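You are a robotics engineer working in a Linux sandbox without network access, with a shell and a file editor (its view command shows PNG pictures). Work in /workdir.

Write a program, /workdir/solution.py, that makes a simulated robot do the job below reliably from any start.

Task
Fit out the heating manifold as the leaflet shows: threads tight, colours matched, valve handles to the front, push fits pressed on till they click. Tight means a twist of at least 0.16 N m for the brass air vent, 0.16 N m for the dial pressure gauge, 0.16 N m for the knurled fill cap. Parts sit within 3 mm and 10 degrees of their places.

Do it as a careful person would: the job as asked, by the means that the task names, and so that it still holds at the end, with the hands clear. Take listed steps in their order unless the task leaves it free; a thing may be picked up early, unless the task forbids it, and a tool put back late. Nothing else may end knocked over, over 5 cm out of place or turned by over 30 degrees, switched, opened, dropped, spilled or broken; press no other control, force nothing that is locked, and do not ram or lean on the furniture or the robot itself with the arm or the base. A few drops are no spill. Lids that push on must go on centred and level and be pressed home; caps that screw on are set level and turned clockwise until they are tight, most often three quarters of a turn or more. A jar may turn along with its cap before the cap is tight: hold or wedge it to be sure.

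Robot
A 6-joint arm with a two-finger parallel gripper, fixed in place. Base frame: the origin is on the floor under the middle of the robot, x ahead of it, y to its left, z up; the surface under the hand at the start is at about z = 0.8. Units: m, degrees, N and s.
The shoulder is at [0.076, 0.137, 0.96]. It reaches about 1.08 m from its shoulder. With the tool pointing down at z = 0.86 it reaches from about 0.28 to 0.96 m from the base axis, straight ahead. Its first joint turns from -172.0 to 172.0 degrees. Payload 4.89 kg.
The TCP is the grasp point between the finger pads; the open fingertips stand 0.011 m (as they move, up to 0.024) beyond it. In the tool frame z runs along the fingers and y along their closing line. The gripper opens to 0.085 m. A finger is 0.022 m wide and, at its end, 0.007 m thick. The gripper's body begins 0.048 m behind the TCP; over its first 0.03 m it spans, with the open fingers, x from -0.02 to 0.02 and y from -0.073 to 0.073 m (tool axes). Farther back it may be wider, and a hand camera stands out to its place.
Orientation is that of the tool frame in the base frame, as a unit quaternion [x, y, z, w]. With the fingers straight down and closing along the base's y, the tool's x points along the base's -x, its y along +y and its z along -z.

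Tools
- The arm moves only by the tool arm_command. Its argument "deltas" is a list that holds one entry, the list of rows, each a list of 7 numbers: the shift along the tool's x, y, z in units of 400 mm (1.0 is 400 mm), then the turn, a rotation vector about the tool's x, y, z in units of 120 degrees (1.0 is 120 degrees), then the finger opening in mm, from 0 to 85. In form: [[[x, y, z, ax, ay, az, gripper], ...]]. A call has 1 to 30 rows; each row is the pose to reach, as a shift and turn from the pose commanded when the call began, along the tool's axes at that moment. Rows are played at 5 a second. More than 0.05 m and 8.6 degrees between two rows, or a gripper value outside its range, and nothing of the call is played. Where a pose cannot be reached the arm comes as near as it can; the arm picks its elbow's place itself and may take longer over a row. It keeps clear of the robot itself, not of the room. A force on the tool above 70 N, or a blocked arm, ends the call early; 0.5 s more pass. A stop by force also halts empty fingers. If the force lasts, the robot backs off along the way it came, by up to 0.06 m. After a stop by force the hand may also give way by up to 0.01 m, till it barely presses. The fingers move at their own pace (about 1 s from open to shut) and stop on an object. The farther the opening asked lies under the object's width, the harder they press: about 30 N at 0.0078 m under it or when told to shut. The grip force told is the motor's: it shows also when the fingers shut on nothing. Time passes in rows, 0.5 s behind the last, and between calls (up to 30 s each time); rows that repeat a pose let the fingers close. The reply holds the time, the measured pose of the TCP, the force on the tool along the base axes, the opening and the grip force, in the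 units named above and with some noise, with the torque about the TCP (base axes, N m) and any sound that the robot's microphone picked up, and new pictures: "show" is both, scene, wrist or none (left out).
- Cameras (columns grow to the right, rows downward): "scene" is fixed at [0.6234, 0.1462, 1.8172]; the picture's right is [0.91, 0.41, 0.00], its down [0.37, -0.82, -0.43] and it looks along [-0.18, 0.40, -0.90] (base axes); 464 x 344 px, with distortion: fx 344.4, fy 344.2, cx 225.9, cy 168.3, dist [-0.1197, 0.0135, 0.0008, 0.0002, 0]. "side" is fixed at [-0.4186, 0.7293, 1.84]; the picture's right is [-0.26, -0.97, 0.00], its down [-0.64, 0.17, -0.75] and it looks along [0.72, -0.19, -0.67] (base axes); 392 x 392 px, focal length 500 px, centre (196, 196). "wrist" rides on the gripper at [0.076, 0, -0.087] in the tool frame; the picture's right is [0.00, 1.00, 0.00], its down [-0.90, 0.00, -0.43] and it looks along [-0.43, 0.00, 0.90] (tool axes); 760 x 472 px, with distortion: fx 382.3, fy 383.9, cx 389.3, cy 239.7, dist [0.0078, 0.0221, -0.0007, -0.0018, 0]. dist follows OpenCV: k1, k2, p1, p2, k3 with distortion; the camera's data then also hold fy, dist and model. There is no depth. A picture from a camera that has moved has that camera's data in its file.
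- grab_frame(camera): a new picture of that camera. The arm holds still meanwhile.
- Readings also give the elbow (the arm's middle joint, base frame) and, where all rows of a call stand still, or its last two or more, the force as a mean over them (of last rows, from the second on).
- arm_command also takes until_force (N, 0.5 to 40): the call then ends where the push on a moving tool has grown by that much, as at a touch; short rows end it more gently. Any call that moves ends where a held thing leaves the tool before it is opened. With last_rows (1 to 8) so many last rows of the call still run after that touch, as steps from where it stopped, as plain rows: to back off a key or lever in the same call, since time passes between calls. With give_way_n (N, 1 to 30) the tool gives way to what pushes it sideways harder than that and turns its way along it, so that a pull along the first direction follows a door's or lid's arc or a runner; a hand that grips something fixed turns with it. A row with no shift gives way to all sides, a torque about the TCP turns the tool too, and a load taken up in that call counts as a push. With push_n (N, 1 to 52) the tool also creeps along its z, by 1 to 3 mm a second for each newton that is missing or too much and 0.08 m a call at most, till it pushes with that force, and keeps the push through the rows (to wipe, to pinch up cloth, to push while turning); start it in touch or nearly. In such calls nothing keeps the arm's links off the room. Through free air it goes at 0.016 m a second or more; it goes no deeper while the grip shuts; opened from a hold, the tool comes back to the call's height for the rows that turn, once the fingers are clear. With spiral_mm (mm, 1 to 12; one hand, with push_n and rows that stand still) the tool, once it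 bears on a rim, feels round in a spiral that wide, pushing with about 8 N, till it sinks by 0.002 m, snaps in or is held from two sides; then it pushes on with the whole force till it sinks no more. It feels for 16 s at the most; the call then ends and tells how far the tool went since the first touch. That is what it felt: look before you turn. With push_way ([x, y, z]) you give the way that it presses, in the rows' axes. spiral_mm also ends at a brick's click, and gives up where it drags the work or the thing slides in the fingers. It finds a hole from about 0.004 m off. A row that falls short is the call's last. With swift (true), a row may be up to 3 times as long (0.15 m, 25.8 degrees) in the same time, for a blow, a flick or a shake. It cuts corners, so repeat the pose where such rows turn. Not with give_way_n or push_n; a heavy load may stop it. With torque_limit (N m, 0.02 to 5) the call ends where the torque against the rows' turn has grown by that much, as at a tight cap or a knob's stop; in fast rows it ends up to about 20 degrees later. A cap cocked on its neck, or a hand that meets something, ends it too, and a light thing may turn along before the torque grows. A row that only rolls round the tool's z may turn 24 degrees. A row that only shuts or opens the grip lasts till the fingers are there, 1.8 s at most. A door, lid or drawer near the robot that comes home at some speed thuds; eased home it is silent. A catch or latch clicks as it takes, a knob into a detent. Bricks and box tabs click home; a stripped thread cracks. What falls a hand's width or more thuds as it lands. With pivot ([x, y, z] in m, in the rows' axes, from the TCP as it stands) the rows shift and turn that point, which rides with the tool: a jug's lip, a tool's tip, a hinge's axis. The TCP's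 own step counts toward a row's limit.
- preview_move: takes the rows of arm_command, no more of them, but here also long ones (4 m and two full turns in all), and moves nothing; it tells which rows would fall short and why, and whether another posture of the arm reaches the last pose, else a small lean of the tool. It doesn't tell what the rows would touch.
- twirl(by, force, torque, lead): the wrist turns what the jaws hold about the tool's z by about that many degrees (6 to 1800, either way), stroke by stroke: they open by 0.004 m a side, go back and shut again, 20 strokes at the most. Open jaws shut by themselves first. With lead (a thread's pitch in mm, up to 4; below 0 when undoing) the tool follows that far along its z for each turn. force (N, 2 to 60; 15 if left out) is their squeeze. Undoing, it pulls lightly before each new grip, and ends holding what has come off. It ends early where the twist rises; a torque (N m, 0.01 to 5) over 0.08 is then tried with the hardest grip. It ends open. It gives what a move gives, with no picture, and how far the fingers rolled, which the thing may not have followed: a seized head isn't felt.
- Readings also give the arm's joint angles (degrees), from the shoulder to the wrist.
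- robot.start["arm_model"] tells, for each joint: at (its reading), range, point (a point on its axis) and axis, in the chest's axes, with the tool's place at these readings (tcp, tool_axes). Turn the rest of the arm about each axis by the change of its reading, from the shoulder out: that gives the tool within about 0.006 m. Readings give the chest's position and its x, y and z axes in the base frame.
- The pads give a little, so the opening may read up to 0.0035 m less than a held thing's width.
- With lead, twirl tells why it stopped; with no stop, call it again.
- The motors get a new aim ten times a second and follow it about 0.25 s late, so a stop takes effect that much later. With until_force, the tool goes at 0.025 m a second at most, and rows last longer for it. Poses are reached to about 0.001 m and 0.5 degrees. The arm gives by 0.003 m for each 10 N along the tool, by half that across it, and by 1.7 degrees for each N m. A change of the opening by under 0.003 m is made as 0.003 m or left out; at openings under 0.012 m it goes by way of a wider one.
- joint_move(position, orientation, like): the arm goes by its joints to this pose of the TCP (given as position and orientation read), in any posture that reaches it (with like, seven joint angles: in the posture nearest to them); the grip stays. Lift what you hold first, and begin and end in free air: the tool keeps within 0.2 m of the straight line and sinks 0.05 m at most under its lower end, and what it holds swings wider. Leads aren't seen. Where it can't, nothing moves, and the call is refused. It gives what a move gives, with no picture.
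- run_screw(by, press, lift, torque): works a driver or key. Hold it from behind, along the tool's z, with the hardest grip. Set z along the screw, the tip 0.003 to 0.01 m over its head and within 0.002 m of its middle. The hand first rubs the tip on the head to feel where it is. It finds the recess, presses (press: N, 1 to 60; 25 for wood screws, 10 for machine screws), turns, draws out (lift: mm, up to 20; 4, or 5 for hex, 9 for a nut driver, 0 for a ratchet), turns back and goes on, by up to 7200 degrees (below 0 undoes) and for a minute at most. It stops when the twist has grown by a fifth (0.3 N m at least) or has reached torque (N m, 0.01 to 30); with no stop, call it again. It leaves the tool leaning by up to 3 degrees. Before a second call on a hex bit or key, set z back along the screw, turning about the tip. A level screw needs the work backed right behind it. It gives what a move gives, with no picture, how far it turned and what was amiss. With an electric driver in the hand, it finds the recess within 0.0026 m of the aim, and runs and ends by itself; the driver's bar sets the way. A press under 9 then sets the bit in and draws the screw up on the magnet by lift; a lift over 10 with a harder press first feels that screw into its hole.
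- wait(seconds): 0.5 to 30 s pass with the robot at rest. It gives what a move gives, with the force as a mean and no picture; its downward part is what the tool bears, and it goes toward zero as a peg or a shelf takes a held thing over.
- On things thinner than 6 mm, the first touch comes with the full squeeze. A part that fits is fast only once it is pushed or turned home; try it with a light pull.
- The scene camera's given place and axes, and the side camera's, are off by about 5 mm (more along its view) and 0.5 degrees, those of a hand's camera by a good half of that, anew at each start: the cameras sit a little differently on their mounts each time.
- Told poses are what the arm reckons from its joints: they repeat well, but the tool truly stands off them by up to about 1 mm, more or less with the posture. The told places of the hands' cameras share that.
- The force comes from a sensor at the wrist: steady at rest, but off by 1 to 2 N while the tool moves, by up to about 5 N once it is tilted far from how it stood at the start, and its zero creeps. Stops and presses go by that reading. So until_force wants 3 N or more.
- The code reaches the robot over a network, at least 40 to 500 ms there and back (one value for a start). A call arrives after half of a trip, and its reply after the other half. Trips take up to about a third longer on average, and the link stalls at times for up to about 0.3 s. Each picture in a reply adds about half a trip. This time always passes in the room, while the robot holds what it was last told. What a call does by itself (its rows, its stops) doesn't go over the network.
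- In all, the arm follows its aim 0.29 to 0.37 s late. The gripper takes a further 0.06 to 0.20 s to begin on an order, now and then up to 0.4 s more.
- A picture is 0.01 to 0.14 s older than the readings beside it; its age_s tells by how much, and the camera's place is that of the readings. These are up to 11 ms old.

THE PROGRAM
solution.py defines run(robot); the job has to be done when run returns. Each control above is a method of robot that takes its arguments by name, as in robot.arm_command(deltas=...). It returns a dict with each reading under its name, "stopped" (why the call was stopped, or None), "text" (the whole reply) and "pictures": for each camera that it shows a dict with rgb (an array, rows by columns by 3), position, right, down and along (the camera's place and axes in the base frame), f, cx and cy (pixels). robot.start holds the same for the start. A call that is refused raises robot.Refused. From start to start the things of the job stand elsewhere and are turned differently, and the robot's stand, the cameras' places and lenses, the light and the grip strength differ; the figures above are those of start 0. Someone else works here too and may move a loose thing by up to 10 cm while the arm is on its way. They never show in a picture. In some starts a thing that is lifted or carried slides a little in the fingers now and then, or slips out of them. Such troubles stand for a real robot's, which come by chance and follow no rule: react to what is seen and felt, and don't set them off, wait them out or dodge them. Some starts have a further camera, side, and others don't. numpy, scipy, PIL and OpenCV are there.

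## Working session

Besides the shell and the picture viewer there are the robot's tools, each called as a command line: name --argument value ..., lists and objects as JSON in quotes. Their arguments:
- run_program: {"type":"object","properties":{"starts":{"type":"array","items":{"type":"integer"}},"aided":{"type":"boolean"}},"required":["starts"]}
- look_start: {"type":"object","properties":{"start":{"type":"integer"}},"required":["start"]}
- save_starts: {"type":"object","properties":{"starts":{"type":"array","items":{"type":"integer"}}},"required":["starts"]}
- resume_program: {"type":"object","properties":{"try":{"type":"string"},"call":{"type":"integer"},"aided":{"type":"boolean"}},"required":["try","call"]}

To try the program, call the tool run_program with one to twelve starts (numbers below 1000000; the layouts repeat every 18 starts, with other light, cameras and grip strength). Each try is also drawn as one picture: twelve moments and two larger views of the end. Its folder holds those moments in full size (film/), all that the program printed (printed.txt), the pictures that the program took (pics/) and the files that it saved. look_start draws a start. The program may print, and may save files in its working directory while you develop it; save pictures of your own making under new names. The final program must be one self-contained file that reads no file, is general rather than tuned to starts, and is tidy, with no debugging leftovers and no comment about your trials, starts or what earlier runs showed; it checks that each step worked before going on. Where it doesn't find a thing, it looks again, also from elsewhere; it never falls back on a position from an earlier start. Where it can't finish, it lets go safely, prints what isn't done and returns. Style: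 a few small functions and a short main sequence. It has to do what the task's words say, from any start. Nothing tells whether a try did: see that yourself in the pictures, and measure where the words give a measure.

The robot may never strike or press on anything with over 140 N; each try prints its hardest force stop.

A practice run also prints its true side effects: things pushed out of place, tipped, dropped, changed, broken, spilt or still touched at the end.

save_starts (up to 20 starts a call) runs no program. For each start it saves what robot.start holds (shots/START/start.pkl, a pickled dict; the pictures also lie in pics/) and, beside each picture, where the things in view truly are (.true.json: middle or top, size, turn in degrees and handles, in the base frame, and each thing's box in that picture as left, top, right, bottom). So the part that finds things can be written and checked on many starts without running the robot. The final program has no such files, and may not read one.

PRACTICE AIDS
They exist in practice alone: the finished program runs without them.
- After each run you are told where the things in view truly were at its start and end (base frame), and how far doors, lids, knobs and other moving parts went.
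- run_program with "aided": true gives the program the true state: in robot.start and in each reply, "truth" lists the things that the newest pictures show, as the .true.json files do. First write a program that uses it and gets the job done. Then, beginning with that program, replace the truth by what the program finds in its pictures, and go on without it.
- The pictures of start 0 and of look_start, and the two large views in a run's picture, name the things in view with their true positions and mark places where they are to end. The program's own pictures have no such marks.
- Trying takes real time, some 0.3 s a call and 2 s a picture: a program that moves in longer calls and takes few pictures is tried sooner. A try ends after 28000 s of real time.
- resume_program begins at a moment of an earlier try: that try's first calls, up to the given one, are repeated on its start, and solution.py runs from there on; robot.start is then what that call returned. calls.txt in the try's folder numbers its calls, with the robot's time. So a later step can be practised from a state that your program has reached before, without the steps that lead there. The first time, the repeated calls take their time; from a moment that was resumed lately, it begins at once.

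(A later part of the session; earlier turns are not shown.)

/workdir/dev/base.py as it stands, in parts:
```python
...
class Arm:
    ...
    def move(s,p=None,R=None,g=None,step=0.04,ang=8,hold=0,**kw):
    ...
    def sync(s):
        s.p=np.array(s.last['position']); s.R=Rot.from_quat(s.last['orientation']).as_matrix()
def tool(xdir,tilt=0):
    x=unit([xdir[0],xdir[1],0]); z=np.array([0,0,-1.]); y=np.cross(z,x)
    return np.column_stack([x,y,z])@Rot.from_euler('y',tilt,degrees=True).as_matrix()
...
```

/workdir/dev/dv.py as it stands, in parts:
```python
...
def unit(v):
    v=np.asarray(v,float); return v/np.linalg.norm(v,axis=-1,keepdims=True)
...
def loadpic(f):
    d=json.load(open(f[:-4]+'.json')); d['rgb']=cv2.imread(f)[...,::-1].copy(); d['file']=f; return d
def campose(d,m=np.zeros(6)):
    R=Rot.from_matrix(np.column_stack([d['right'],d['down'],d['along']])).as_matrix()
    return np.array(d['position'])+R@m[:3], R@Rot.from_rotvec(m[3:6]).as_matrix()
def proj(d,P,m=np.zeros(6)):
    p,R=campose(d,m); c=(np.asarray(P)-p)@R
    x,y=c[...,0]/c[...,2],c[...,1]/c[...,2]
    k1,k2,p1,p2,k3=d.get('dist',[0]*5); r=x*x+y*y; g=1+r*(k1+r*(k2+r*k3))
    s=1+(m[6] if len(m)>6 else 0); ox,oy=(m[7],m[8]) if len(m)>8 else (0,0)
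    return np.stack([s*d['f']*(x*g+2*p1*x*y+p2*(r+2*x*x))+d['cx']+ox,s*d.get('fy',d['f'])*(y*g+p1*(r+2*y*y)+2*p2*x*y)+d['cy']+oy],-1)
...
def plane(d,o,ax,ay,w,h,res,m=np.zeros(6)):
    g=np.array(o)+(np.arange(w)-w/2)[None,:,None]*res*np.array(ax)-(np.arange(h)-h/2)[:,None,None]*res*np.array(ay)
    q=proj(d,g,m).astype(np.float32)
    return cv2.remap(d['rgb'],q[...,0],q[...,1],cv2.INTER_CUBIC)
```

View /workdir/v/a.png

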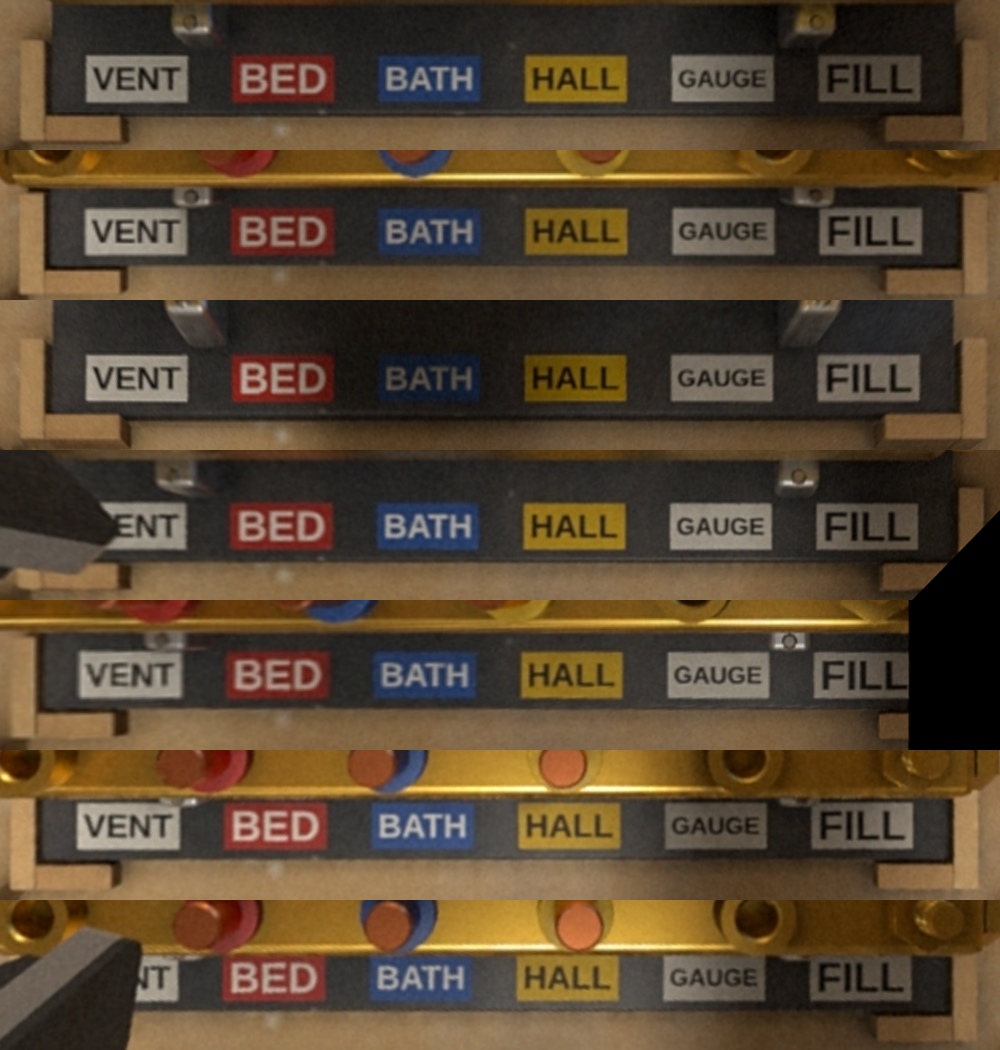

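```bash
cd /workdir/dev; cat > ba.py <<'EOF'
from dv import *
from scipy.ndimage import map_coordinates
F=sorted(glob.glob('../runs/004_start8/pics/*wrist.png'))[1:18]
D=[loadpic(f) for f in F]
for d in D: d['L']=cv2.GaussianBlur(d['rgb'].astype(np.float32),(0,0),0.7)
def search(d,q,n,reach):
    t=np.arange(-reach-1,reach+1.01,0.25)
    tg=np.c_[-n[:,1],n[:,0]]
    pr=0
    for s in (-1,0,1):
        g=(q[:,None]+n[:,None]*t[None,:,None]+s*tg[:,None]).astype(np.float32)
        pr=pr+cv2.remap(d['L'],g[...,0],g[...,1],cv2.INTER_CUBIC)/3
    e=np.linalg.norm(pr[:,4:]-pr[:,:-4],axis=-1); t=t[2:-2]
    k=np.argmax(e*np.exp(-0.5*(t/reach)**2),1)
    ok=(k>0)&(k<len(t)-1)&(q[:,0]>5)&(q[:,0]<755)&(q[:,1]>5)&(q[:,1]<467)
    return t[k],e[np.arange(len(k)),k]*ok
names='x y z yaw m0 m1 m2 m3 m4 m5 f cx cy pitch lw lh lv pv stub_z stub_r boss_z boss_r boss_ri col_z col_r nip_z nip_r'.split()
x=np.array([0.421,0.562,0.817,-np.pi/4,0,0,0,0,0,0,0,0,0,0.058,0.040,0.018,-0.036,0,0.892,0.0075,0.878,0.011,0.006,0.874,0.012,0.885,0.005])
def model(x):
    p=dict(zip(names,x)); P=[];T=[];G=[]
    for i in range(6):
        c=np.array([(i-2.5)*p['pitch'],p['lv'],p['z']])
        for s in (-1,1):
            for a in np.linspace(-.42,.42,8): P.append(c+[a*p['lw'],s*p['lh']/2,0]);T.append([1,0,0]);G.append(0)
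            for a in np.linspace(-.35,.35,4): P.append(c+[s*p['lw']/2,a*p['lh'],0]);T.append([0,1,0]);G.append(0)
        cs={0:[('boss_z','boss_r'),('boss_z','boss_ri')],4:[('boss_z','boss_r'),('boss_z','boss_ri')],5:[('nip_z','nip_r')]}.get(i,[('stub_z','stub_r'),('col_z','col_r')])
        for z,r in cs:
            for a in np.arange(20)*np.pi/10:
                P.append([c[0]+p[r]*np.cos(a),p['pv']+p[r]*np.sin(a),p[z]]);T.append([-np.sin(a),np.cos(a),0]);G.append(1)
    R=Rot.from_euler('z',p['yaw']).as_matrix()
    return np.array(P,float)@R.T+[p['x'],p['y'],0],np.array(T,float)@R.T,np.array(G)
def fit(x,free,reach,groups):
    P,T,G=model(x); obs=[]
    for d in D:
        q=proj(d,P,x[4:13]); t=unit(proj(d,P+T*1e-4,x[4:13])-q); n=np.c_[t[:,1],-t[:,0]]
        o,e=search(d,q,n,reach); k=(e>8)&np.isin(G,groups); obs.append((k,(q+n*o[:,None])[k],n[k]))
    idx=[names.index(f) for f in free]
    def res(y):
        z=x.copy(); z[idx]=y; P=model(z)[0]
        return np.concatenate([((proj(d,P[k],z[4:13])-q)*n).sum(1) for d,(k,q,n) in zip(D,obs)])
    r=least_squares(res,x[idx],loss='cauchy',f_scale=max(0.3,reach/6),x_scale='jac',max_nfev=8)
    x=x.copy(); x[idx]=r.x
    print(reach,np.median(abs(r.fun)).round(3),len(r.fun))
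    return x
base='x y z yaw m0 m1 m2 m3 m4 m5'.split()
for reach in (8,6,4): x=fit(x,base,reach,[0])
for reach in (3,2): x=fit(x,base+['pitch','lw','lh'],reach,[0])
rest=names[17:]
for reach in (8,6,4,3,3): x=fit(x,rest,reach,[1])
for reach in (2,2): x=fit(x,base+['pitch','lw','lh']+rest,reach,[0,1])
print({n:round(v,5) for n,v in zip(names,x.tolist())})
x2=fit(x,base+['pitch','lw','lh','f','cx','cy']+rest,2,[0,1]);print({n:round(v,5) for n,v in zip(names,x2.tolist())})
np.save('ba8.npy',x)
P,T,G=model(x); ims=[]
for d in [D[1],D[14],D[15]]:
    im=cv2.resize(d['rgb'][...,::-1],None,fx=2,fy=2,interpolation=cv2.INTER_CUBIC)
    for q in proj(d,P,x[4:13]): cv2.circle(im,tuple(int(v) for v in (q*2+0.5)*16),10,(0,255,0),-1,16,4)
    ims.append(im[::-1,::-1][340:640])
cv2.imwrite('../v/a.png',np.vstack(ims))
EOF
time python3 ba.py
```

```text
8 0.844 2018
6 0.583 2013
4 0.269 1913
3 0.18 2082
2 0.218 2146
8 0.934 3126
6 0.68 3068
4 0.531 3015
3 0.477 2990
3 0.493 2986
2 0.249 5091
2 0.249 5088
{'x': 0.4197, 'y': 0.56172, 'z': 0.81548, 'yaw': -0.78652, 'm0': 0.00031, 'm1': 0.00162, 'm2': 0.00165, 'm3': 0.00296, 'm4': 0.00394, 'm5': 0.00199, 'f': 0.0, 'cx': 0.0, 'cy': 0.0, 'pitch': 0.05794, 'lw': 0.04017, 'lh': 0.01816, 'lv': -0.036, 'pv': 0.00017, 'stub_z': 0.89144, 'stub_r': 0.00751, 'boss_z': 0.87835, 'boss_r': 0.01201, 'boss_ri': 0.00676, 'col_z': 0.87236, 'col_r': 0.01233, 'nip_z': 0.88135, 'nip_r': 0.006}
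2 0.244 5085
{'x': 0.41973, 'y': 0.56174, 'z': 0.81532, 'yaw': -0.78643, 'm0': 0.00024, 'm1': 0.00153, 'm2': 0.00117, 'm3': 0.0032, 'm4': 0.00315, 'm5': 0.00181, 'f': 0.00306, 'cx': -0.41171, 'cy': -0.17239, 'pitch': 0.0579, 'lw': 0.04013, 'lh': 0.01817, 'lv': -0.036, 'pv': 0.00012, 'stub_z': 0.89129, 'stub_r': 0.00751, 'boss_z': 0.87832, 'boss_r': 0.012, 'boss_ri': 0.00681, 'col_z': 0.87227, 'col_r': 0.01232, 'nip_z': 0.88126, 'nip_r': 0.00598}
real	0m10.205s
user	0m14.574s
sys	0m0.252s
```

View /workdir/v/a.png

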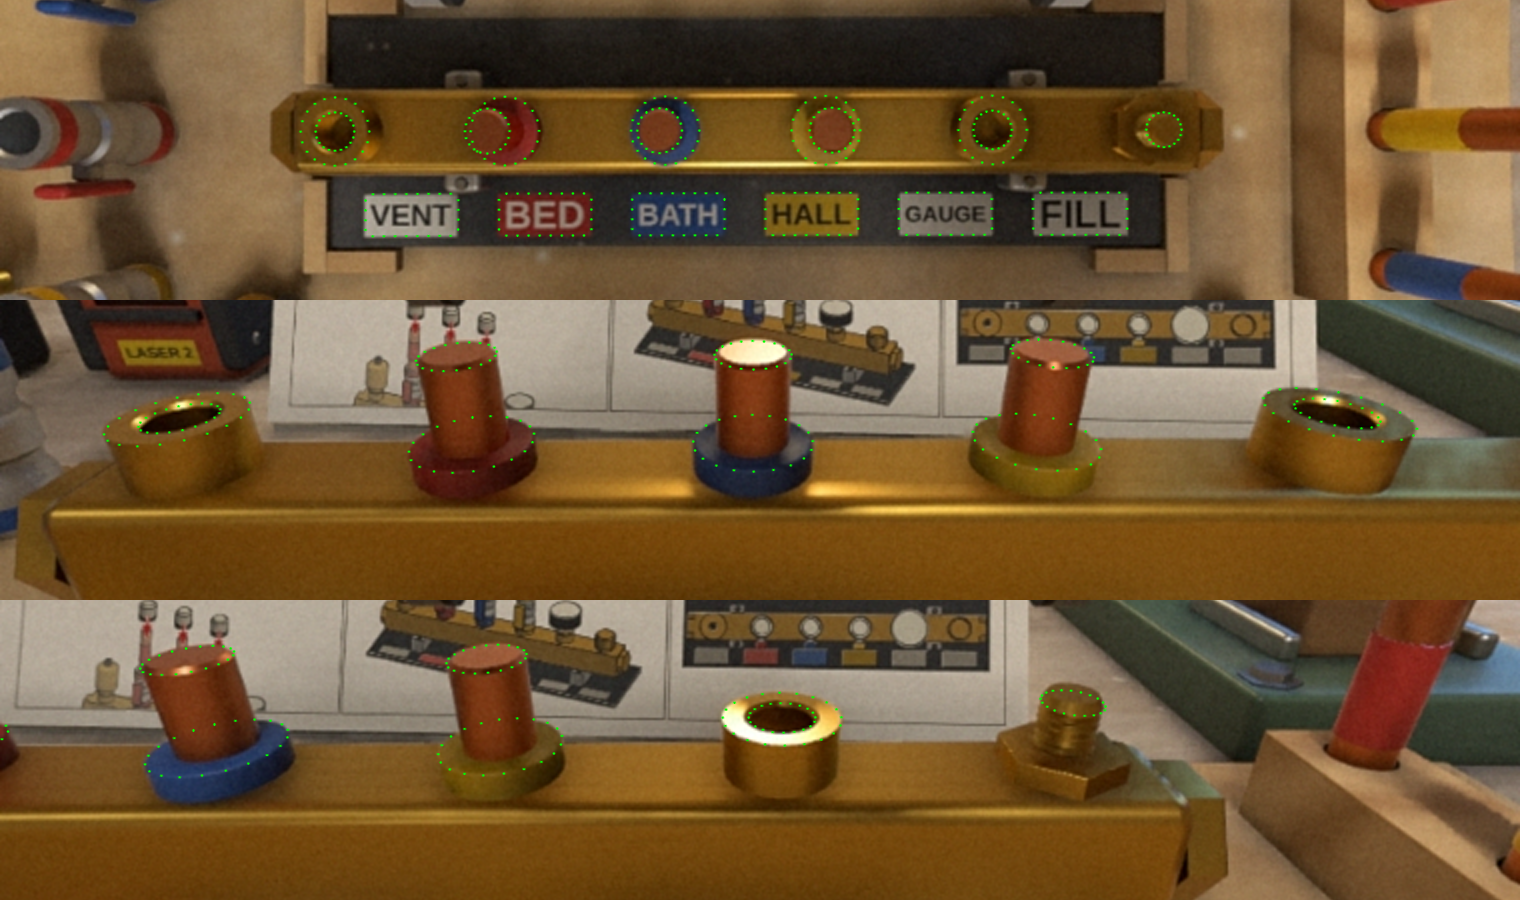

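```bash
cd /workdir/dev; cat > prof.py <<'EOF'
from dv import *
x=np.load('ba8.npy'); m=x[4:10]
def L(n): return loadpic(f'../runs/004_start8/pics/{n:03d}_wrist.png')
off=np.array([-0.001,0,0])
def side(n,foot,axis,prof,h=0.08):
    d=L(n); foot=np.array(foot)+off; axis=unit(axis)
    p,R=campose(d,m); c=foot+axis*prof[-1][0]/2000
    w=unit(c-p); ax=unit(np.cross(w,axis)); ay=np.cross(ax,w); res=0.00016
    W,H=370,500
    im=plane(d,c,ax,ay,W,H,res,m)[...,::-1].copy()
    im=np.clip(im.astype(float)*1.4,0,255).astype(np.uint8)
    e1=ax;e2=np.cross(axis,ax)
    for z,r in prof:
        a=np.linspace(0,2*np.pi,40); P=foot+axis*z/1000+r/1000*(np.cos(a)[:,None]*e1+np.sin(a)[:,None]*e2)
        P=p+(P-p)*(((c-p)@w)/((P-p)@w))[:,None]
        for q in P: cv2.circle(im,(int(((q-c)@ax/res+W/2)*16),int((H/2-(q-c)@ay/res)*16)),10,(0,255,0),-1,16,4)
    return im
cap=[(0,11.5),(1.5,12.5),(5,12.5),(23,12.5),(26,9.5)]
fill=[(0,13.3),(15,13.3),(17,11.5)]
vent=[(0,6),(10,6),(18,9),(20,16),(56,16),(59,13),(59,4.5),(67,4.5)]
gauge=[(0,6),(10,6),(18,8),(24,22),(44,22),(44,20.5)]
valve=[(0,13),(6,13),(24,13),(30,11),(36,13),(49,13),(56,13),(60,13),(60,8)]
tail=[(0,7.5),(34,7.5),(62,7.5),(90,7.5)]
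va=np.array([np.cos(np.radians(-1)),np.sin(np.radians(-1)),0])
ims=[side(31,[0.551,0.282,0.809],Z,cap),side(39,[0.444,0.368,0.809],Z,fill),side(55,np.array([0.203,0.647,0.825])-va*0.0335,va,vent),side(59,np.array([0.203,0.647,0.825])-va*0.0335,va,vent),
side(75,[0.147,0.744,0.809],Z,gauge),side(63,[0.181+0.0042,0.694+0.0042,0.809],Z,valve),side(67,[0.181+0.0042,0.694+0.0042,0.809],Z,valve),side(51,[0.601,0.382,0.809],Z,tail)]
cv2.imwrite('../v/a.png',np.vstack([np.hstack(ims[:4]),np.hstack(ims[4:])]))
EOF
python3 prof.py
```

```text
(no output)
```

View /workdir/v/a.png

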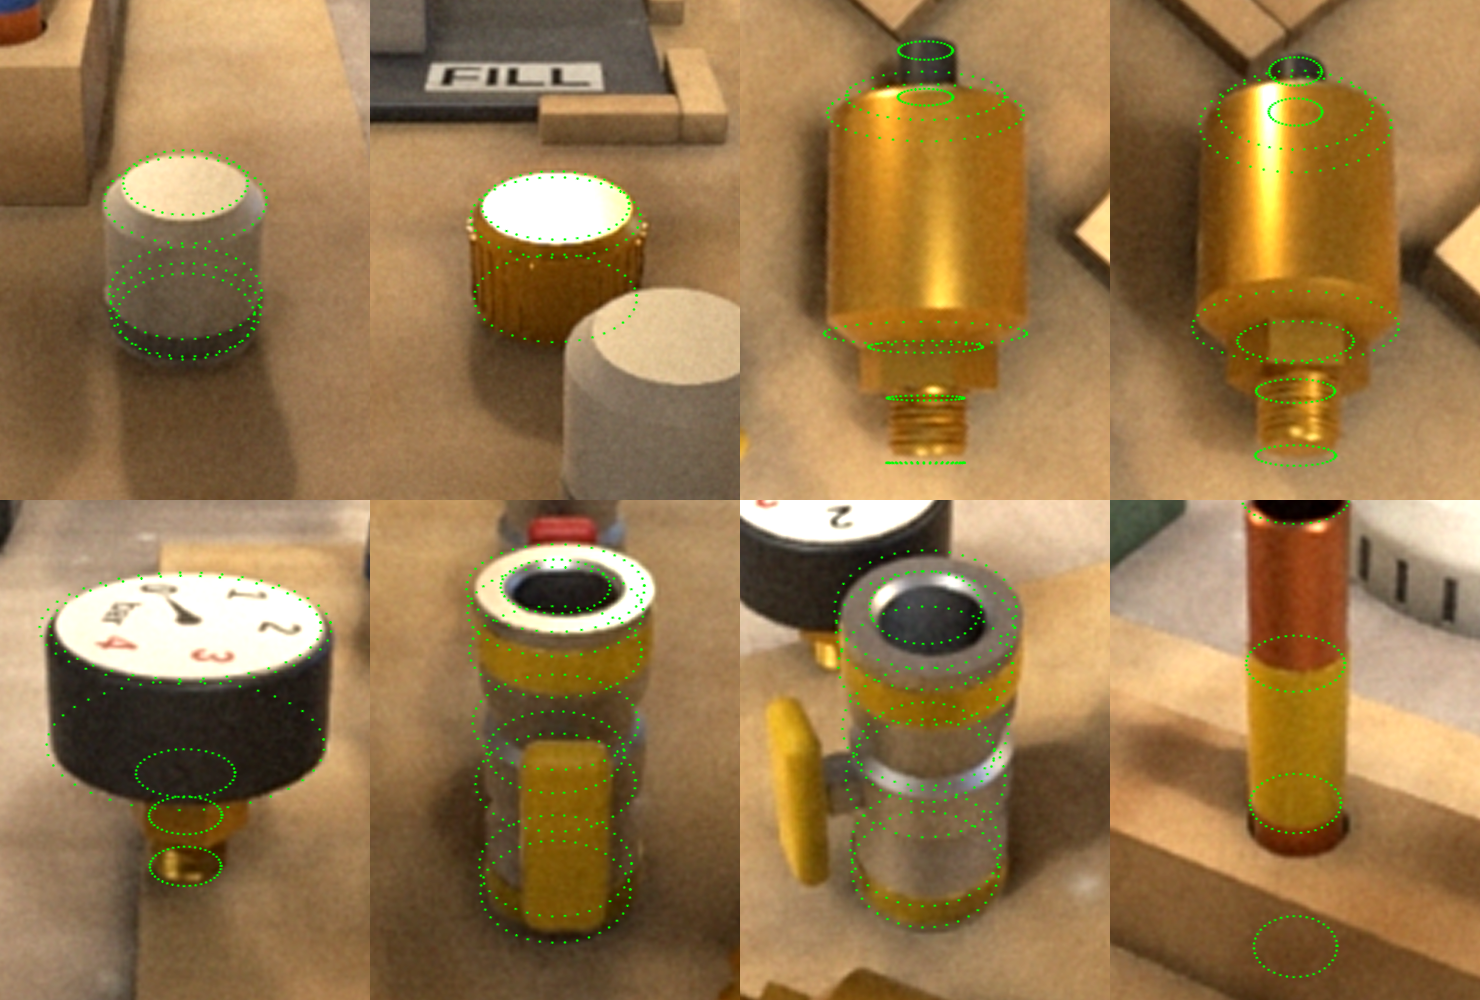

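```bash
cd /workdir
cat > dev/base2.py <<'EOF'
class Arm2(Arm):
    def call(s,f,**kw):
        s.last=getattr(s.r,f)(**kw); s.sync(); return s.last
    def go(s,p=None,R=None,g=None,**kw):
        s.sync(); r=s.move(p,R,g,**kw); s.sync(); return r
    def exact(s,p,R):
        for k in range(3):
            s.go(p,R,hold=1)
            e=np.linalg.norm(s.p-p); an=np.degrees(Rot.from_matrix(s.R.T@R).magnitude())
            if e<0.0003 and an<0.2: break
        print('   exact',k,round(e*1000,2),round(an,2))
    def still(s,n=2,g=None,**kw):
        if g is not None: s.g=g
        return s.call('arm_command',deltas=[[[0,0,0,0,0,0,float(s.g)]]*n],**kw)
    def over(s,p,R,z=1.04):
        s.go(np.r_[s.p[:2],z]); s.go(np.r_[p[:2],z],R)
def brief(tag,r):
    skip=('joint','elbow','chest','orientation','pictures')
    print(tag,'|',' | '.join(l for l in r['text'].split('\n') if not l.startswith(skip)))
def truth(r,word):
    for t in r.get('truth',[]):
        if word in t['name']: print('   T',t['name'],t.get('centre'),t.get('yaw'),t.get('tilt'),t.get('foot_top_z'))
def rotz(d): return Rot.from_euler('z',d,degrees=True).as_matrix()
EOF
cat dev/base.py dev/base2.py > solution.py; cat >> solution.py <<'EOF'
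def run(robot):
    a=Arm2(robot)
    M=np.array([0.4197,0.5617,0]); port=lambda i:M+U*(i-2.5)*0.058
    R=tool(-V)
    def pick(xy,z,R,w):
        p=np.array([xy[0]-0.001,xy[1],z]); a.over(p,R); a.go(g=w+14); a.exact(p+Z*0.05,R); a.go(p,R,step=0.015,hold=1,show='wrist')
        brief('grip',a.still(3,g=max(0,w-10)))
        brief('lift',a.go(p+Z*0.11,step=0.02,hold=2,show='wrist'))
        return z
    def put(i,ztcp,R):
        p=port(i)+Z*ztcp; a.over(p,R,max(1.04,ztcp+0.06)); a.go(p+Z*0.03,R); a.exact(p+Z*0.004,R); r=a.still(2,show='wrist'); brief('above',r); return r
    # gauge
    z=pick([0.147,0.744],0.853,R,44)
    put(4,0.8785+z-0.809,R)
    r=a.still(10,push_n=8,spiral_mm=3,show='wrist'); brief('spiral',r); truth(r,'gauge')
    for k in range(4):
        r=a.call('twirl',by=720,force=15,torque=0.25,lead=1.3); brief('twirl',r)
        a.g=r['gripper_width']*1000
        r=a.still(2,show='wrist'); truth(r,'gauge')
        if input_stop(a): break
    a.go(a.p+Z*0.08,show='wrist')
    # red valve
    z=pick([0.231+0.0042,0.743+0.0042],0.872,R,26)
    put(1,0.8925+z-0.809,R)
    r=a.still(10,push_n=35,spiral_mm=3,show='wrist'); brief('spiral',r); truth(r,'red push')
    r=a.still(3,g=40); brief('open',r)
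    r=a.go(a.p+Z*0.08,show='wrist');truth(r,'red push')
    z=pick([0.64,0.421],0.895,R,15)
    put(1,0.9325+z-0.809,R)
    r=a.still(10,push_n=35,spiral_mm=3,show='wrist'); brief('spiral',r); truth(r,'red band')
    r=a.still(3,g=30); brief('open',r)
    r=a.go(a.p+Z*0.05,show='wrist');truth(r,'red band')
    a.go(a.p+Z*0.02-V*0.1)
    z=pick([0.551,0.282],0.838,R,25)
    a.go(np.r_[a.p[:2],1.08])
    a.over(port(1),R,1.08)
    a.exact(port(1)+Z*(1.008+z-0.809),R)
    r=a.go(a.p-Z*0.02,step=0.004,until_force=3,show='wrist'); brief('touch',r)
    r=a.still(10,push_n=35,spiral_mm=3,show='wrist'); brief('spiral',r); truth(r,'white')
    r=a.still(3,g=40); brief('open',r)
    r=a.go(a.p+Z*0.08,show='wrist');truth(r,'white')
def input_stop(a): return False
EOF
```

```text
(no output)
```

run_program --starts '[8]' --aided true

```text
start 8: the program ran to its end; ended at 315 s after 83 calls; force stops 0; side effects: none; picture: runs/005_start8/film.png
truly, at the start (base frame, m): brass air vent middle [0.203, 0.647, 0.825], turned -1.0 degrees; dial pressure gauge middle [0.147, 0.744, 0.831], turned -149.0 degrees; knurled fill cap middle [0.444, 0.368, 0.817], turned 53.0 degrees; red push fit valve middle [0.231, 0.743, 0.839], turned -45.0 degrees; blue push fit valve middle [0.28, 0.793, 0.839], turned -45.0 degrees; yellow push fit valve middle [0.181, 0.694, 0.839], turned -45.0 degrees; red banded pipe tail middle [0.64, 0.421, 0.854], turned -45.0 degrees; blue banded pipe tail middle [0.562, 0.343, 0.854], turned -45.0 degrees; yellow banded pipe tail middle [0.601, 0.382, 0.854], turned -45.0 degrees; white push fit cap middle [0.419, 0.325, 0.822], turned 31.0 degrees; white push fit cap middle [0.503, 0.353, 0.822], turned 116.0 degrees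; white push fit cap middle [0.551, 0.282, 0.822], turned -102.0 degrees; heating manifold middle [0.421, 0.562, 0.851], turned -45.0 degrees; manifold kit board middle [0.396, 0.538, 0.819], turned -45.0 degrees; manifold leaflet middle [0.574, 0.736, 0.933], turned -48.0 degrees; arbor press ram middle [0.781, 0.456, 0.99], slid to -0.0 (shut 0.0, open 0.04)
truly, at the end (base frame, m): brass air vent middle [0.203, 0.65, 0.825], turned 86.0 degrees; dial pressure gauge middle [0.481, 0.501, 0.891], turned -145.0 degrees; knurled fill cap middle [0.444, 0.368, 0.817], turned 53.0 degrees; red push fit valve middle [0.354, 0.619, 0.903], turned -46.0 degrees; blue push fit valve middle [0.28, 0.793, 0.839], turned -45.0 degrees; yellow push fit valve middle [0.181, 0.694, 0.839], turned -45.0 degrees; red banded pipe tail middle [0.357, 0.622, 0.959], turned -30.0 degrees; blue banded pipe tail middle [0.562, 0.343, 0.854], turned -45.0 degrees; yellow banded pipe tail middle [0.601, 0.382, 0.854], turned -45.0 degrees; white push fit cap middle [0.419, 0.325, 0.822], turned 31.0 degrees; white push fit cap middle [0.502, 0.353, 0.822], turned 116.0 degrees; white push fit cap middle [0.473, 0.299, 0.822], turned -106.0 degrees; heating manifold middle [0.42, 0.562, 0.851], turned -45.0 degrees; manifold kit board middle [0.396, 0.538, 0.819], turned -45.0 degrees; manifold leaflet middle [0.574, 0.736, 0.933], turned -48.0 degrees; drill driver chuck middle [0.16, 0.882, 1.007], turned to -0.0 degrees (shut 0.0, open 360.0)
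truly, parts that move: arbor press ram slides from 0 (shut) to 40 (open) mm: -0 at the start, -0 to -0 on the way, -0 at the end; drill driver chuck turns from 0 (shut) to 360 (open) degrees: -0 at the start, -0 to -0 on the way, -0 at the end; drill driver direction switch slides from 0 (shut) to 8 (open) mm: 0 at the start, 0 to 0 on the way, 0 at the end; laser level switch turns from -8 (shut) to 8 (open) degrees: -8 at the start, -8 to -8 on the way, -8 at the end; drill driver battery release button slides from 0 (shut) to 4 (open) mm: -0 at the start, -0 to -0 on the way, -0 at the end; smoke detector test button slides from 0 (shut) to 4 (open) mm: -0 at the start, -0 to -0 on the way, -0 at the end; fluted dowel slides from 0 (shut) to 25 (open) mm: 0 at the start, 0 to 0 on the way, 0 at the end
7 | grasp_force: 32.9
lift | time: 230.3 | position: [0.639, 0.4212, 1.0052] | force: [0.2, -0.5, -1.1] | mean force: [-0.05, -0.54, -0.63] | wrist_torque: [0.08, 0.0, 0.0] | gripper_width: 0.0147 | grasp_force: 32.7
   exact 2 0.35 0.6
above | time: 239.9 | position: [0.3578, 0.6234, 1.0226] | force: [0.2, -0.4, -0.3] | mean force: [0.07, -0.39, -0.31] | wrist_torque: [0.05, 0.02, 0.01] | gripper_width: 0.0147 | grasp_force: 33.7
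spiral | time: 258.9 | position: [0.3571, 0.6207, 0.9986] | force: [3.3, 2.1, 7.0] | mean force: [1.32, -0.66, 6.64] | wrist_torque: [0.14, -0.1, 0.01] | gripper_width: 0.0143 | grasp_force: 32.4 | the tool went since the first touch: [-0.0012, -0.0028, -0.0014]
   T red banded pipe tail [0.357, 0.622, 0.959] -32.0 4 [0.914, 1.005]
open | time: 261.2 | position: [0.357, 0.6207, 0.9989] | force: [0.0, 0.0, -0.7] | mean force: [-0.09, -0.1, -0.33] | wrist_torque: [-0.01, 0.0, 0.0] | gripper_width: 0.0304 | grasp_force: 0.0
   T red banded pipe tail [0.358, 0.623, 0.959] -32.0 1 [0.914, 1.004]
   exact 2 0.86 0.41
grip | time: 276.8 | position: [0.5502, 0.2824, 0.8387] | force: [-0.1, 0.0, -0.4] | mean force: [0.06, -0.01, 0.0] | wrist_torque: [0.0, -0.02, 0.03] | gripper_width: 0.0152 | grasp_force: 0.1
lift | time: 279.1 | position: [0.5499, 0.2823, 0.9476] | force: [-0.2, 0.0, -0.4] | mean force: [-0.12, 0.09, -0.31] | wrist_torque: [-0.01, -0.05, -0.01] | gripper_width: 0.0152 | grasp_force: 0.0
   exact 2 0.42 0.23
touch | time: 290.3 | position: [0.359, 0.6232, 1.0167] | force: [0.1, 0.3, 0.0] | wrist_torque: [-0.04, 0.01, 0.02] | gripper_width: 0.0152 | grasp_force: 0.0
spiral | time: 311.3 | position: [0.3579, 0.6221, 0.9569] | force: [3.2, 1.9, 7.9] | mean force: [2.49, 1.46, 6.32] | wrist_torque: [0.08, -0.11, 0.02] | gripper_width: 0.0143 | grasp_force: 9.9 | the tool went since the first touch: [-0.0012, -0.0022, 0.0002]
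   T white push fit cap [0.419, 0.325, 0.822] 31.0 0 [0.809, 0.835]
   T white push fit cap [0.502, 0.353, 0.822] 116.0 0 [0.809, 0.835]
   T white push fit cap [0.473, 0.299, 0.822] -106.0 0 [0.809, 0.835]
open | time: 313.8 | position: [0.3579, 0.6221, 0.9569] | force: [0.1, -0.1, -0.4] | mean force: [0.12, -0.21, -0.13] | wrist_torque: [0.02, -0.01, 0.02] | gripper_width: 0.0396 | grasp_force: 0.0
   T white push fit cap [0.419, 0.325, 0.822] 31.0 0 [0.809, 0.835]
   T white push fit cap [0.502, 0.353, 0.822] 116.0 0 [0.809, 0.835]
   T white push fit cap [0.473, 0.299, 0.822] -106.0 0 [0.809, 0.835]
```

```bash
cd /workdir; head -32 runs/005_start8/printed.txt | cut -c1-520; P=runs/005_start8/pics; F=($(ls $P/*wrist.png)); echo ${#F[@]}; cat > dev/crop.py <<'EOF'
import sys,cv2,numpy as np
# crop.py out cols scale x0 y0 x1 y1 files (coordinates in the 180-turned picture)
out,cols,sc=sys.argv[1],int(sys.argv[2]),float(sys.argv[3]); x0,y0,x1,y1=map(int,sys.argv[4:8])
ims=[]
for f in sys.argv[8:]:
    im=cv2.imread(f)[::-1,::-1][y0:y1,x0:x1]
    im=cv2.resize(im,None,fx=sc,fy=sc,interpolation=cv2.INTER_CUBIC if sc>1 else cv2.INTER_AREA)
    cv2.putText(im,f.split('/')[-1][:3],(4,14),0,0.45,(0,255,0),1); ims.append(im)
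while len(ims)%cols: ims.append(np.zeros_like(ims[0]))
cv2.imwrite(out,np.vstack([np.hstack(ims[i:i+cols]) for i in range(0,len(ims),cols)]))
EOF
python3 dev/crop.py v/a.png 6 0.85 230 20 510 380 ${F[@]:1}
```

```text
   exact 1 0.28 0.03
grip | time: 12.2 | position: [0.1464, 0.7441, 0.8533] | force: [0.3, 0.6, 0.2] | mean force: [0.39, 0.25, 0.21] | wrist_torque: [-0.02, 0.1, 0.02] | gripper_width: 0.0436 | grasp_force: 30.3
lift | time: 14.6 | position: [0.1453, 0.7442, 0.9629] | force: [0.5, -0.2, -1.2] | mean force: [0.49, -0.14, -0.86] | wrist_torque: [0.03, 0.04, 0.01] | gripper_width: 0.0436 | grasp_force: 30.8
   exact 2 0.47 0.37
above | time: 24.9 | position: [0.4812, 0.5004, 0.9267] | force: [0.0, 0.4, -1.3] | mean force: [0.31, 0.08, -1.37] | wrist_torque: [-0.06, -0.02, 0.01] | gripper_width: 0.0436 | grasp_force: 30.6
spiral | time: 31.4 | position: [0.4817, 0.4997, 0.9172] | force: [-0.8, -1.2, 1.4] | mean force: [0.38, -0.72, 5.93] | wrist_torque: [0.02, -0.02, 0.07] | gripper_width: 0.0436 | grasp_force: 37.0 | the tool went since the first touch: [0.0001, 0.0001, -0.0002] | stopped in row 10: it sank and bears again, or is held from two sides; the commanded pose is now the measured one
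   T dial pressure gauge [0.482, 0.501, 0.896] -148.0 0 [0.874, 0.918]
twirl | time: 85.5 | position: [0.4819, 0.4997, 0.9144] | force: [0.1, 0.0, 0.1] | mean force: [0.27, -0.05, 0.08] | wrist_torque: [-0.01, 0.0, 0.03] | gripper_width: 0.064 | grasp_force: 0.0 | fingers rolled: 720.0 | strokes: 6
   T dial pressure gauge [0.482, 0.501, 0.894] -148.0 0 [0.872, 0.916]
twirl | time: 149.3 | position: [0.4818, 0.4994, 0.9125] | force: [0.3, 0.1, -0.9] | mean force: [0.15, 0.03, -0.85] | wrist_torque: [-0.01, 0.01, 0.0] | gripper_width: 0.064 | grasp_force: 0.0 | fingers rolled: 700.0 | strokes: 7 | stopped: the twist at the wrist rose to the torque asked for
   T dial pressure gauge [0.482, 0.501, 0.891] -146.0 0 [0.869, 0.913]
twirl | time: 163.8 | position: [0.4816, 0.4992, 0.9118] | force: [0.2, -0.3, -0.5] | mean force: [0.31, 0.04, -0.37] | wrist_torque: [0.03, 0.01, 0.02] | gripper_width: 0.064 | grasp_force: 0.0 | fingers rolled: 0.0 | strokes: 2 | stopped: the twist at the wrist rose to the torque asked for
   T dial pressure gauge [0.482, 0.501, 0.891] -145.0 0 [0.869, 0.913]
twirl | time: 178.2 | position: [0.4812, 0.4989, 0.912] | force: [0.3, -0.3, 0.0] | mean force: [0.07, -0.52, -0.15] | wrist_torque: [0.03, 0.01, 0.01] | gripper_width: 0.064 | grasp_force: 0.0 | fingers rolled: 0.0 | strokes: 2 | stopped: the twist at the wrist rose to the torque asked for
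   T dial pressure gauge [0.482, 0.501, 0.891] -145.0 0 [0.869, 0.913]
   exact 2 0.22 0.12
grip | time: 193.5 | position: [0.2346, 0.747, 0.8725] | force: [1.0, -0.2, 0.2] | mean force: [0.54, -0.27, 0.18] | wrist_torque: [-0.04, 0.01, 0.01] | gripper_width: 0.026 | grasp_force: 34.0
lift | time: 195.8 | position: [0.2342, 0.7475, 0.9811] | force: [0.1, -0.2, -1.7] | mean force: [0.04, -0.45, -1.51] | wrist_torque: [0.01, 0.02, -0.01] | gripper_width: 0.026 | grasp_force: 33.9
   exact 2 0.78 0.67
above | time: 204.8 | position: [0.3589, 0.6235, 0.9596] | force: [0.4, 0.2, -1.6] | mean force: [0.22, 0.34, -1.67] | wrist_torque: [-0.03, 0.04, 0.02] | gripper_width: 0.026 | grasp_force: 33.8
spiral | time: 209.7 | position: [0.359, 0.6229, 0.9341] | force: [-0.8, -3.5, 2.2] | mean force: [0.37, -1.41, 8.73] | wrist_torque: [0.01, -0.07, 0.02] | gripper_width: 0.026 | grasp_force: 34.3 | the tool went since the first touch: [0.0, -0.0003, -0.015] | heard: snap | stopped in row 10: it sank and bears again, or is held from two sides; the commanded pose is now the measured one
   T red push fit valve [0.355, 0.62, 0.903] -45.0 0 [0.873, 0.933]
open | time: 212.4 | position: [0.359, 0.6229, 0.9341] | force: [0.3, -0.1, -0.1] | mean force: [0.16, -0.19, -0.1] | wrist_torque: [0.0, 0.02, 0.02] | gripper_width: 0.04 | grasp_force: 0.0
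   T red push fit valve [0.355, 0.62, 0.903] -45.0 0 [0.873, 0.933]
   exact 2 0.17 0.16
grip | time: 227.9 | position: [0.6392, 0.4212, 0.8948] | force: [0.9, -0.3, -0.2] | mean force: [0.42, -0.08, -0.51] | wrist_torque: [-0.06, 0.01, 0.02] | gripper_width: 0.0147 | grasp_force: 32.9
lift | time: 230.3 | position: [0.639, 0.4212, 1.0052] | force: [0.2, -0.5, -1.1] | mean force: [-0.05, -0.54, -0.63] | wrist_torque: [0.08, 0.0, 0.0] | gripper_width: 0.0147 | grasp_force: 32.7
   exact 2 0.35 0.6
above | time: 239.9 | position: [0.3578, 0.6234, 1.0226] | force: [0.2, -0.4, -0.3] | mean force: [0.07, -0.39, -0.31] | wrist_torque: [0.05, 0.02, 0.01] | gripper_width: 0.0147 | grasp_force: 33.7
spiral | time: 258.9 | position: [0.3571, 0.6207, 0.9986] | force: [3.3, 2.1, 7.0] | mean force: [1.32, -0.66, 6.64] | wrist_torque: [0.14, -0.1, 0.01] | gripper_width: 0.0143 | grasp_force: 32.4 | the tool went since the first touch: [-0.0012, -0.0028, -0.0014]
   T red banded pipe tail [0.357, 0.622, 0.959] -32.0 4 [0.914, 1.005]
open | time: 261.2 | position: [0.357, 0.6207, 0.9989] | force: [0.0, 0.0, -0.7] | mean force: [-0.09, -0.1, -0.33] | wrist_torque: [-0.01, 0.0, 0.0] | gripper_width: 0.0304 | grasp_force: 0.0
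25
```

View /workdir/v/a.png

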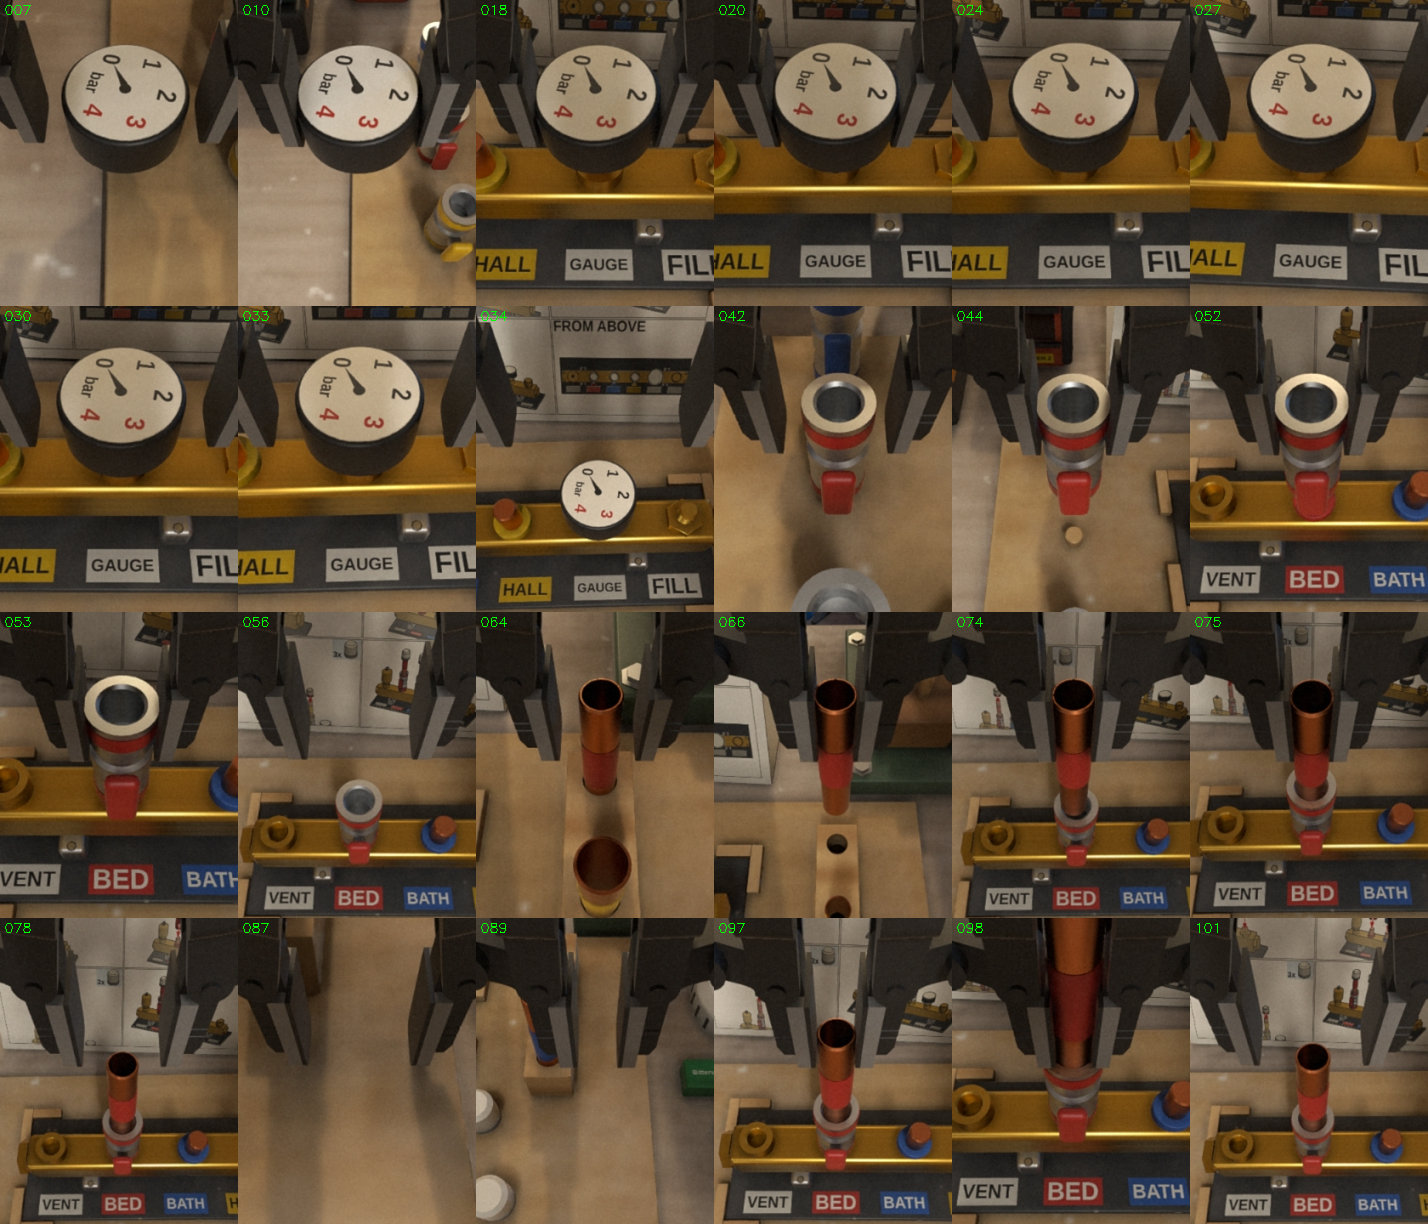

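```bash
cd /workdir
cat dev/base.py dev/base2.py > solution.py; cat >> solution.py <<'EOF'
def run(robot):
    a=Arm2(robot)
    print(list(robot.start.keys()))
    M=np.array([0.4197,0.5617,0]); port=lambda i:M+U*(i-2.5)*0.058
    R=tool(-V)
    def err(p,R): print('   err',np.round((a.p-p)*1000,2),np.round(np.degrees(Rot.from_matrix(a.R@R.T).as_rotvec()),2))
    def pick(word,z,R,w,off=0):
        r=a.still(1,show='scene'); xy=[t for t in r['truth'] if word in t['name'] and t['centre'][2]<0.87][0]['centre']
        p=np.array([xy[0]-0.001+off,xy[1]+off,z]); a.over(p,R,1.08); a.go(g=w+14); a.exact(p+Z*0.05,R); a.go(p,R,step=0.015,hold=1)
        brief('grip',a.still(3,g=max(0,w-10)))
        a.go(p+Z*0.11,step=0.02,hold=2,show='wrist')
        return z
    def put(i,ztcp,R):
        p=port(i)+Z*ztcp; a.over(p,R,1.08); a.go(p+Z*0.03,R)
        for k in range(4): a.go(p+Z*0.004,R,hold=1); err(p+Z*0.004,R)
        r=a.still(2,show='wrist'); return r
    z=pick('fill',0.8365,R,27)
    put(5,0.8835+z-0.809,R)
    r=a.still(10,push_n=8,spiral_mm=3,show='wrist'); brief('spiral',r); truth(r,'fill'); print([k for k in r.keys()])
    for k in range(4):
        r=a.call('twirl',by=720,force=15,torque=0.2,lead=1.3); brief('twirl',r)
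        a.g=r['gripper_width']*1000; st=r['stopped']
        r=a.still(2,show='wrist'); truth(r,'fill')
        if st: break
    a.still(3,g=10)
    for k in range(24):
        r=a.call('arm_command',deltas=[[[0,0,0,0,0,1.0/120,10]]*3])
        print(k,r['joint angles'][-1],r['wrist_torque'],r['mean force'],r.get('heard'),r['stopped'])
        if 'heard' in r['text']: print(r['text']); break
    r=a.still(3,g=40,show='wrist');truth(r,'fill')
    a.go(a.p+Z*0.08)
    z=pick('red push',0.872,R,26,0.0042)
    put(1,0.8925+z-0.809,R)
    def press():
        for k in range(16):
            r=a.call('arm_command',deltas=[[[0,0,0.002/0.4,0,0,0,a.g]]*3])
            print('  ',r['position'],r['mean force'],r.get('heard'))
            if r['mean force'][2]>40: break
    a.go(a.p-Z*0.012,step=0.003); press()
    r=a.still(3,g=40); a.go(a.p+Z*0.08)
    z=pick('red band',0.895,R,15)
    put(1,0.9325+z-0.809,R)
    a.go(a.p-Z*0.016,step=0.003); press()
    r=a.still(3,g=30);r=a.go(a.p+Z*0.05,show='wrist');truth(r,'red band')
    a.go(a.p+Z*0.03-V*0.2)
    z=pick('white',0.838,R,25)
    put(1,1.002+z-0.809,R)
    a.go(a.p-Z*0.010,step=0.003); press()
    r=a.still(3,g=40)
    r=a.go(a.p+Z*0.08,show='wrist');truth(r,'white')
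EOF
```

```text
(no output)
```

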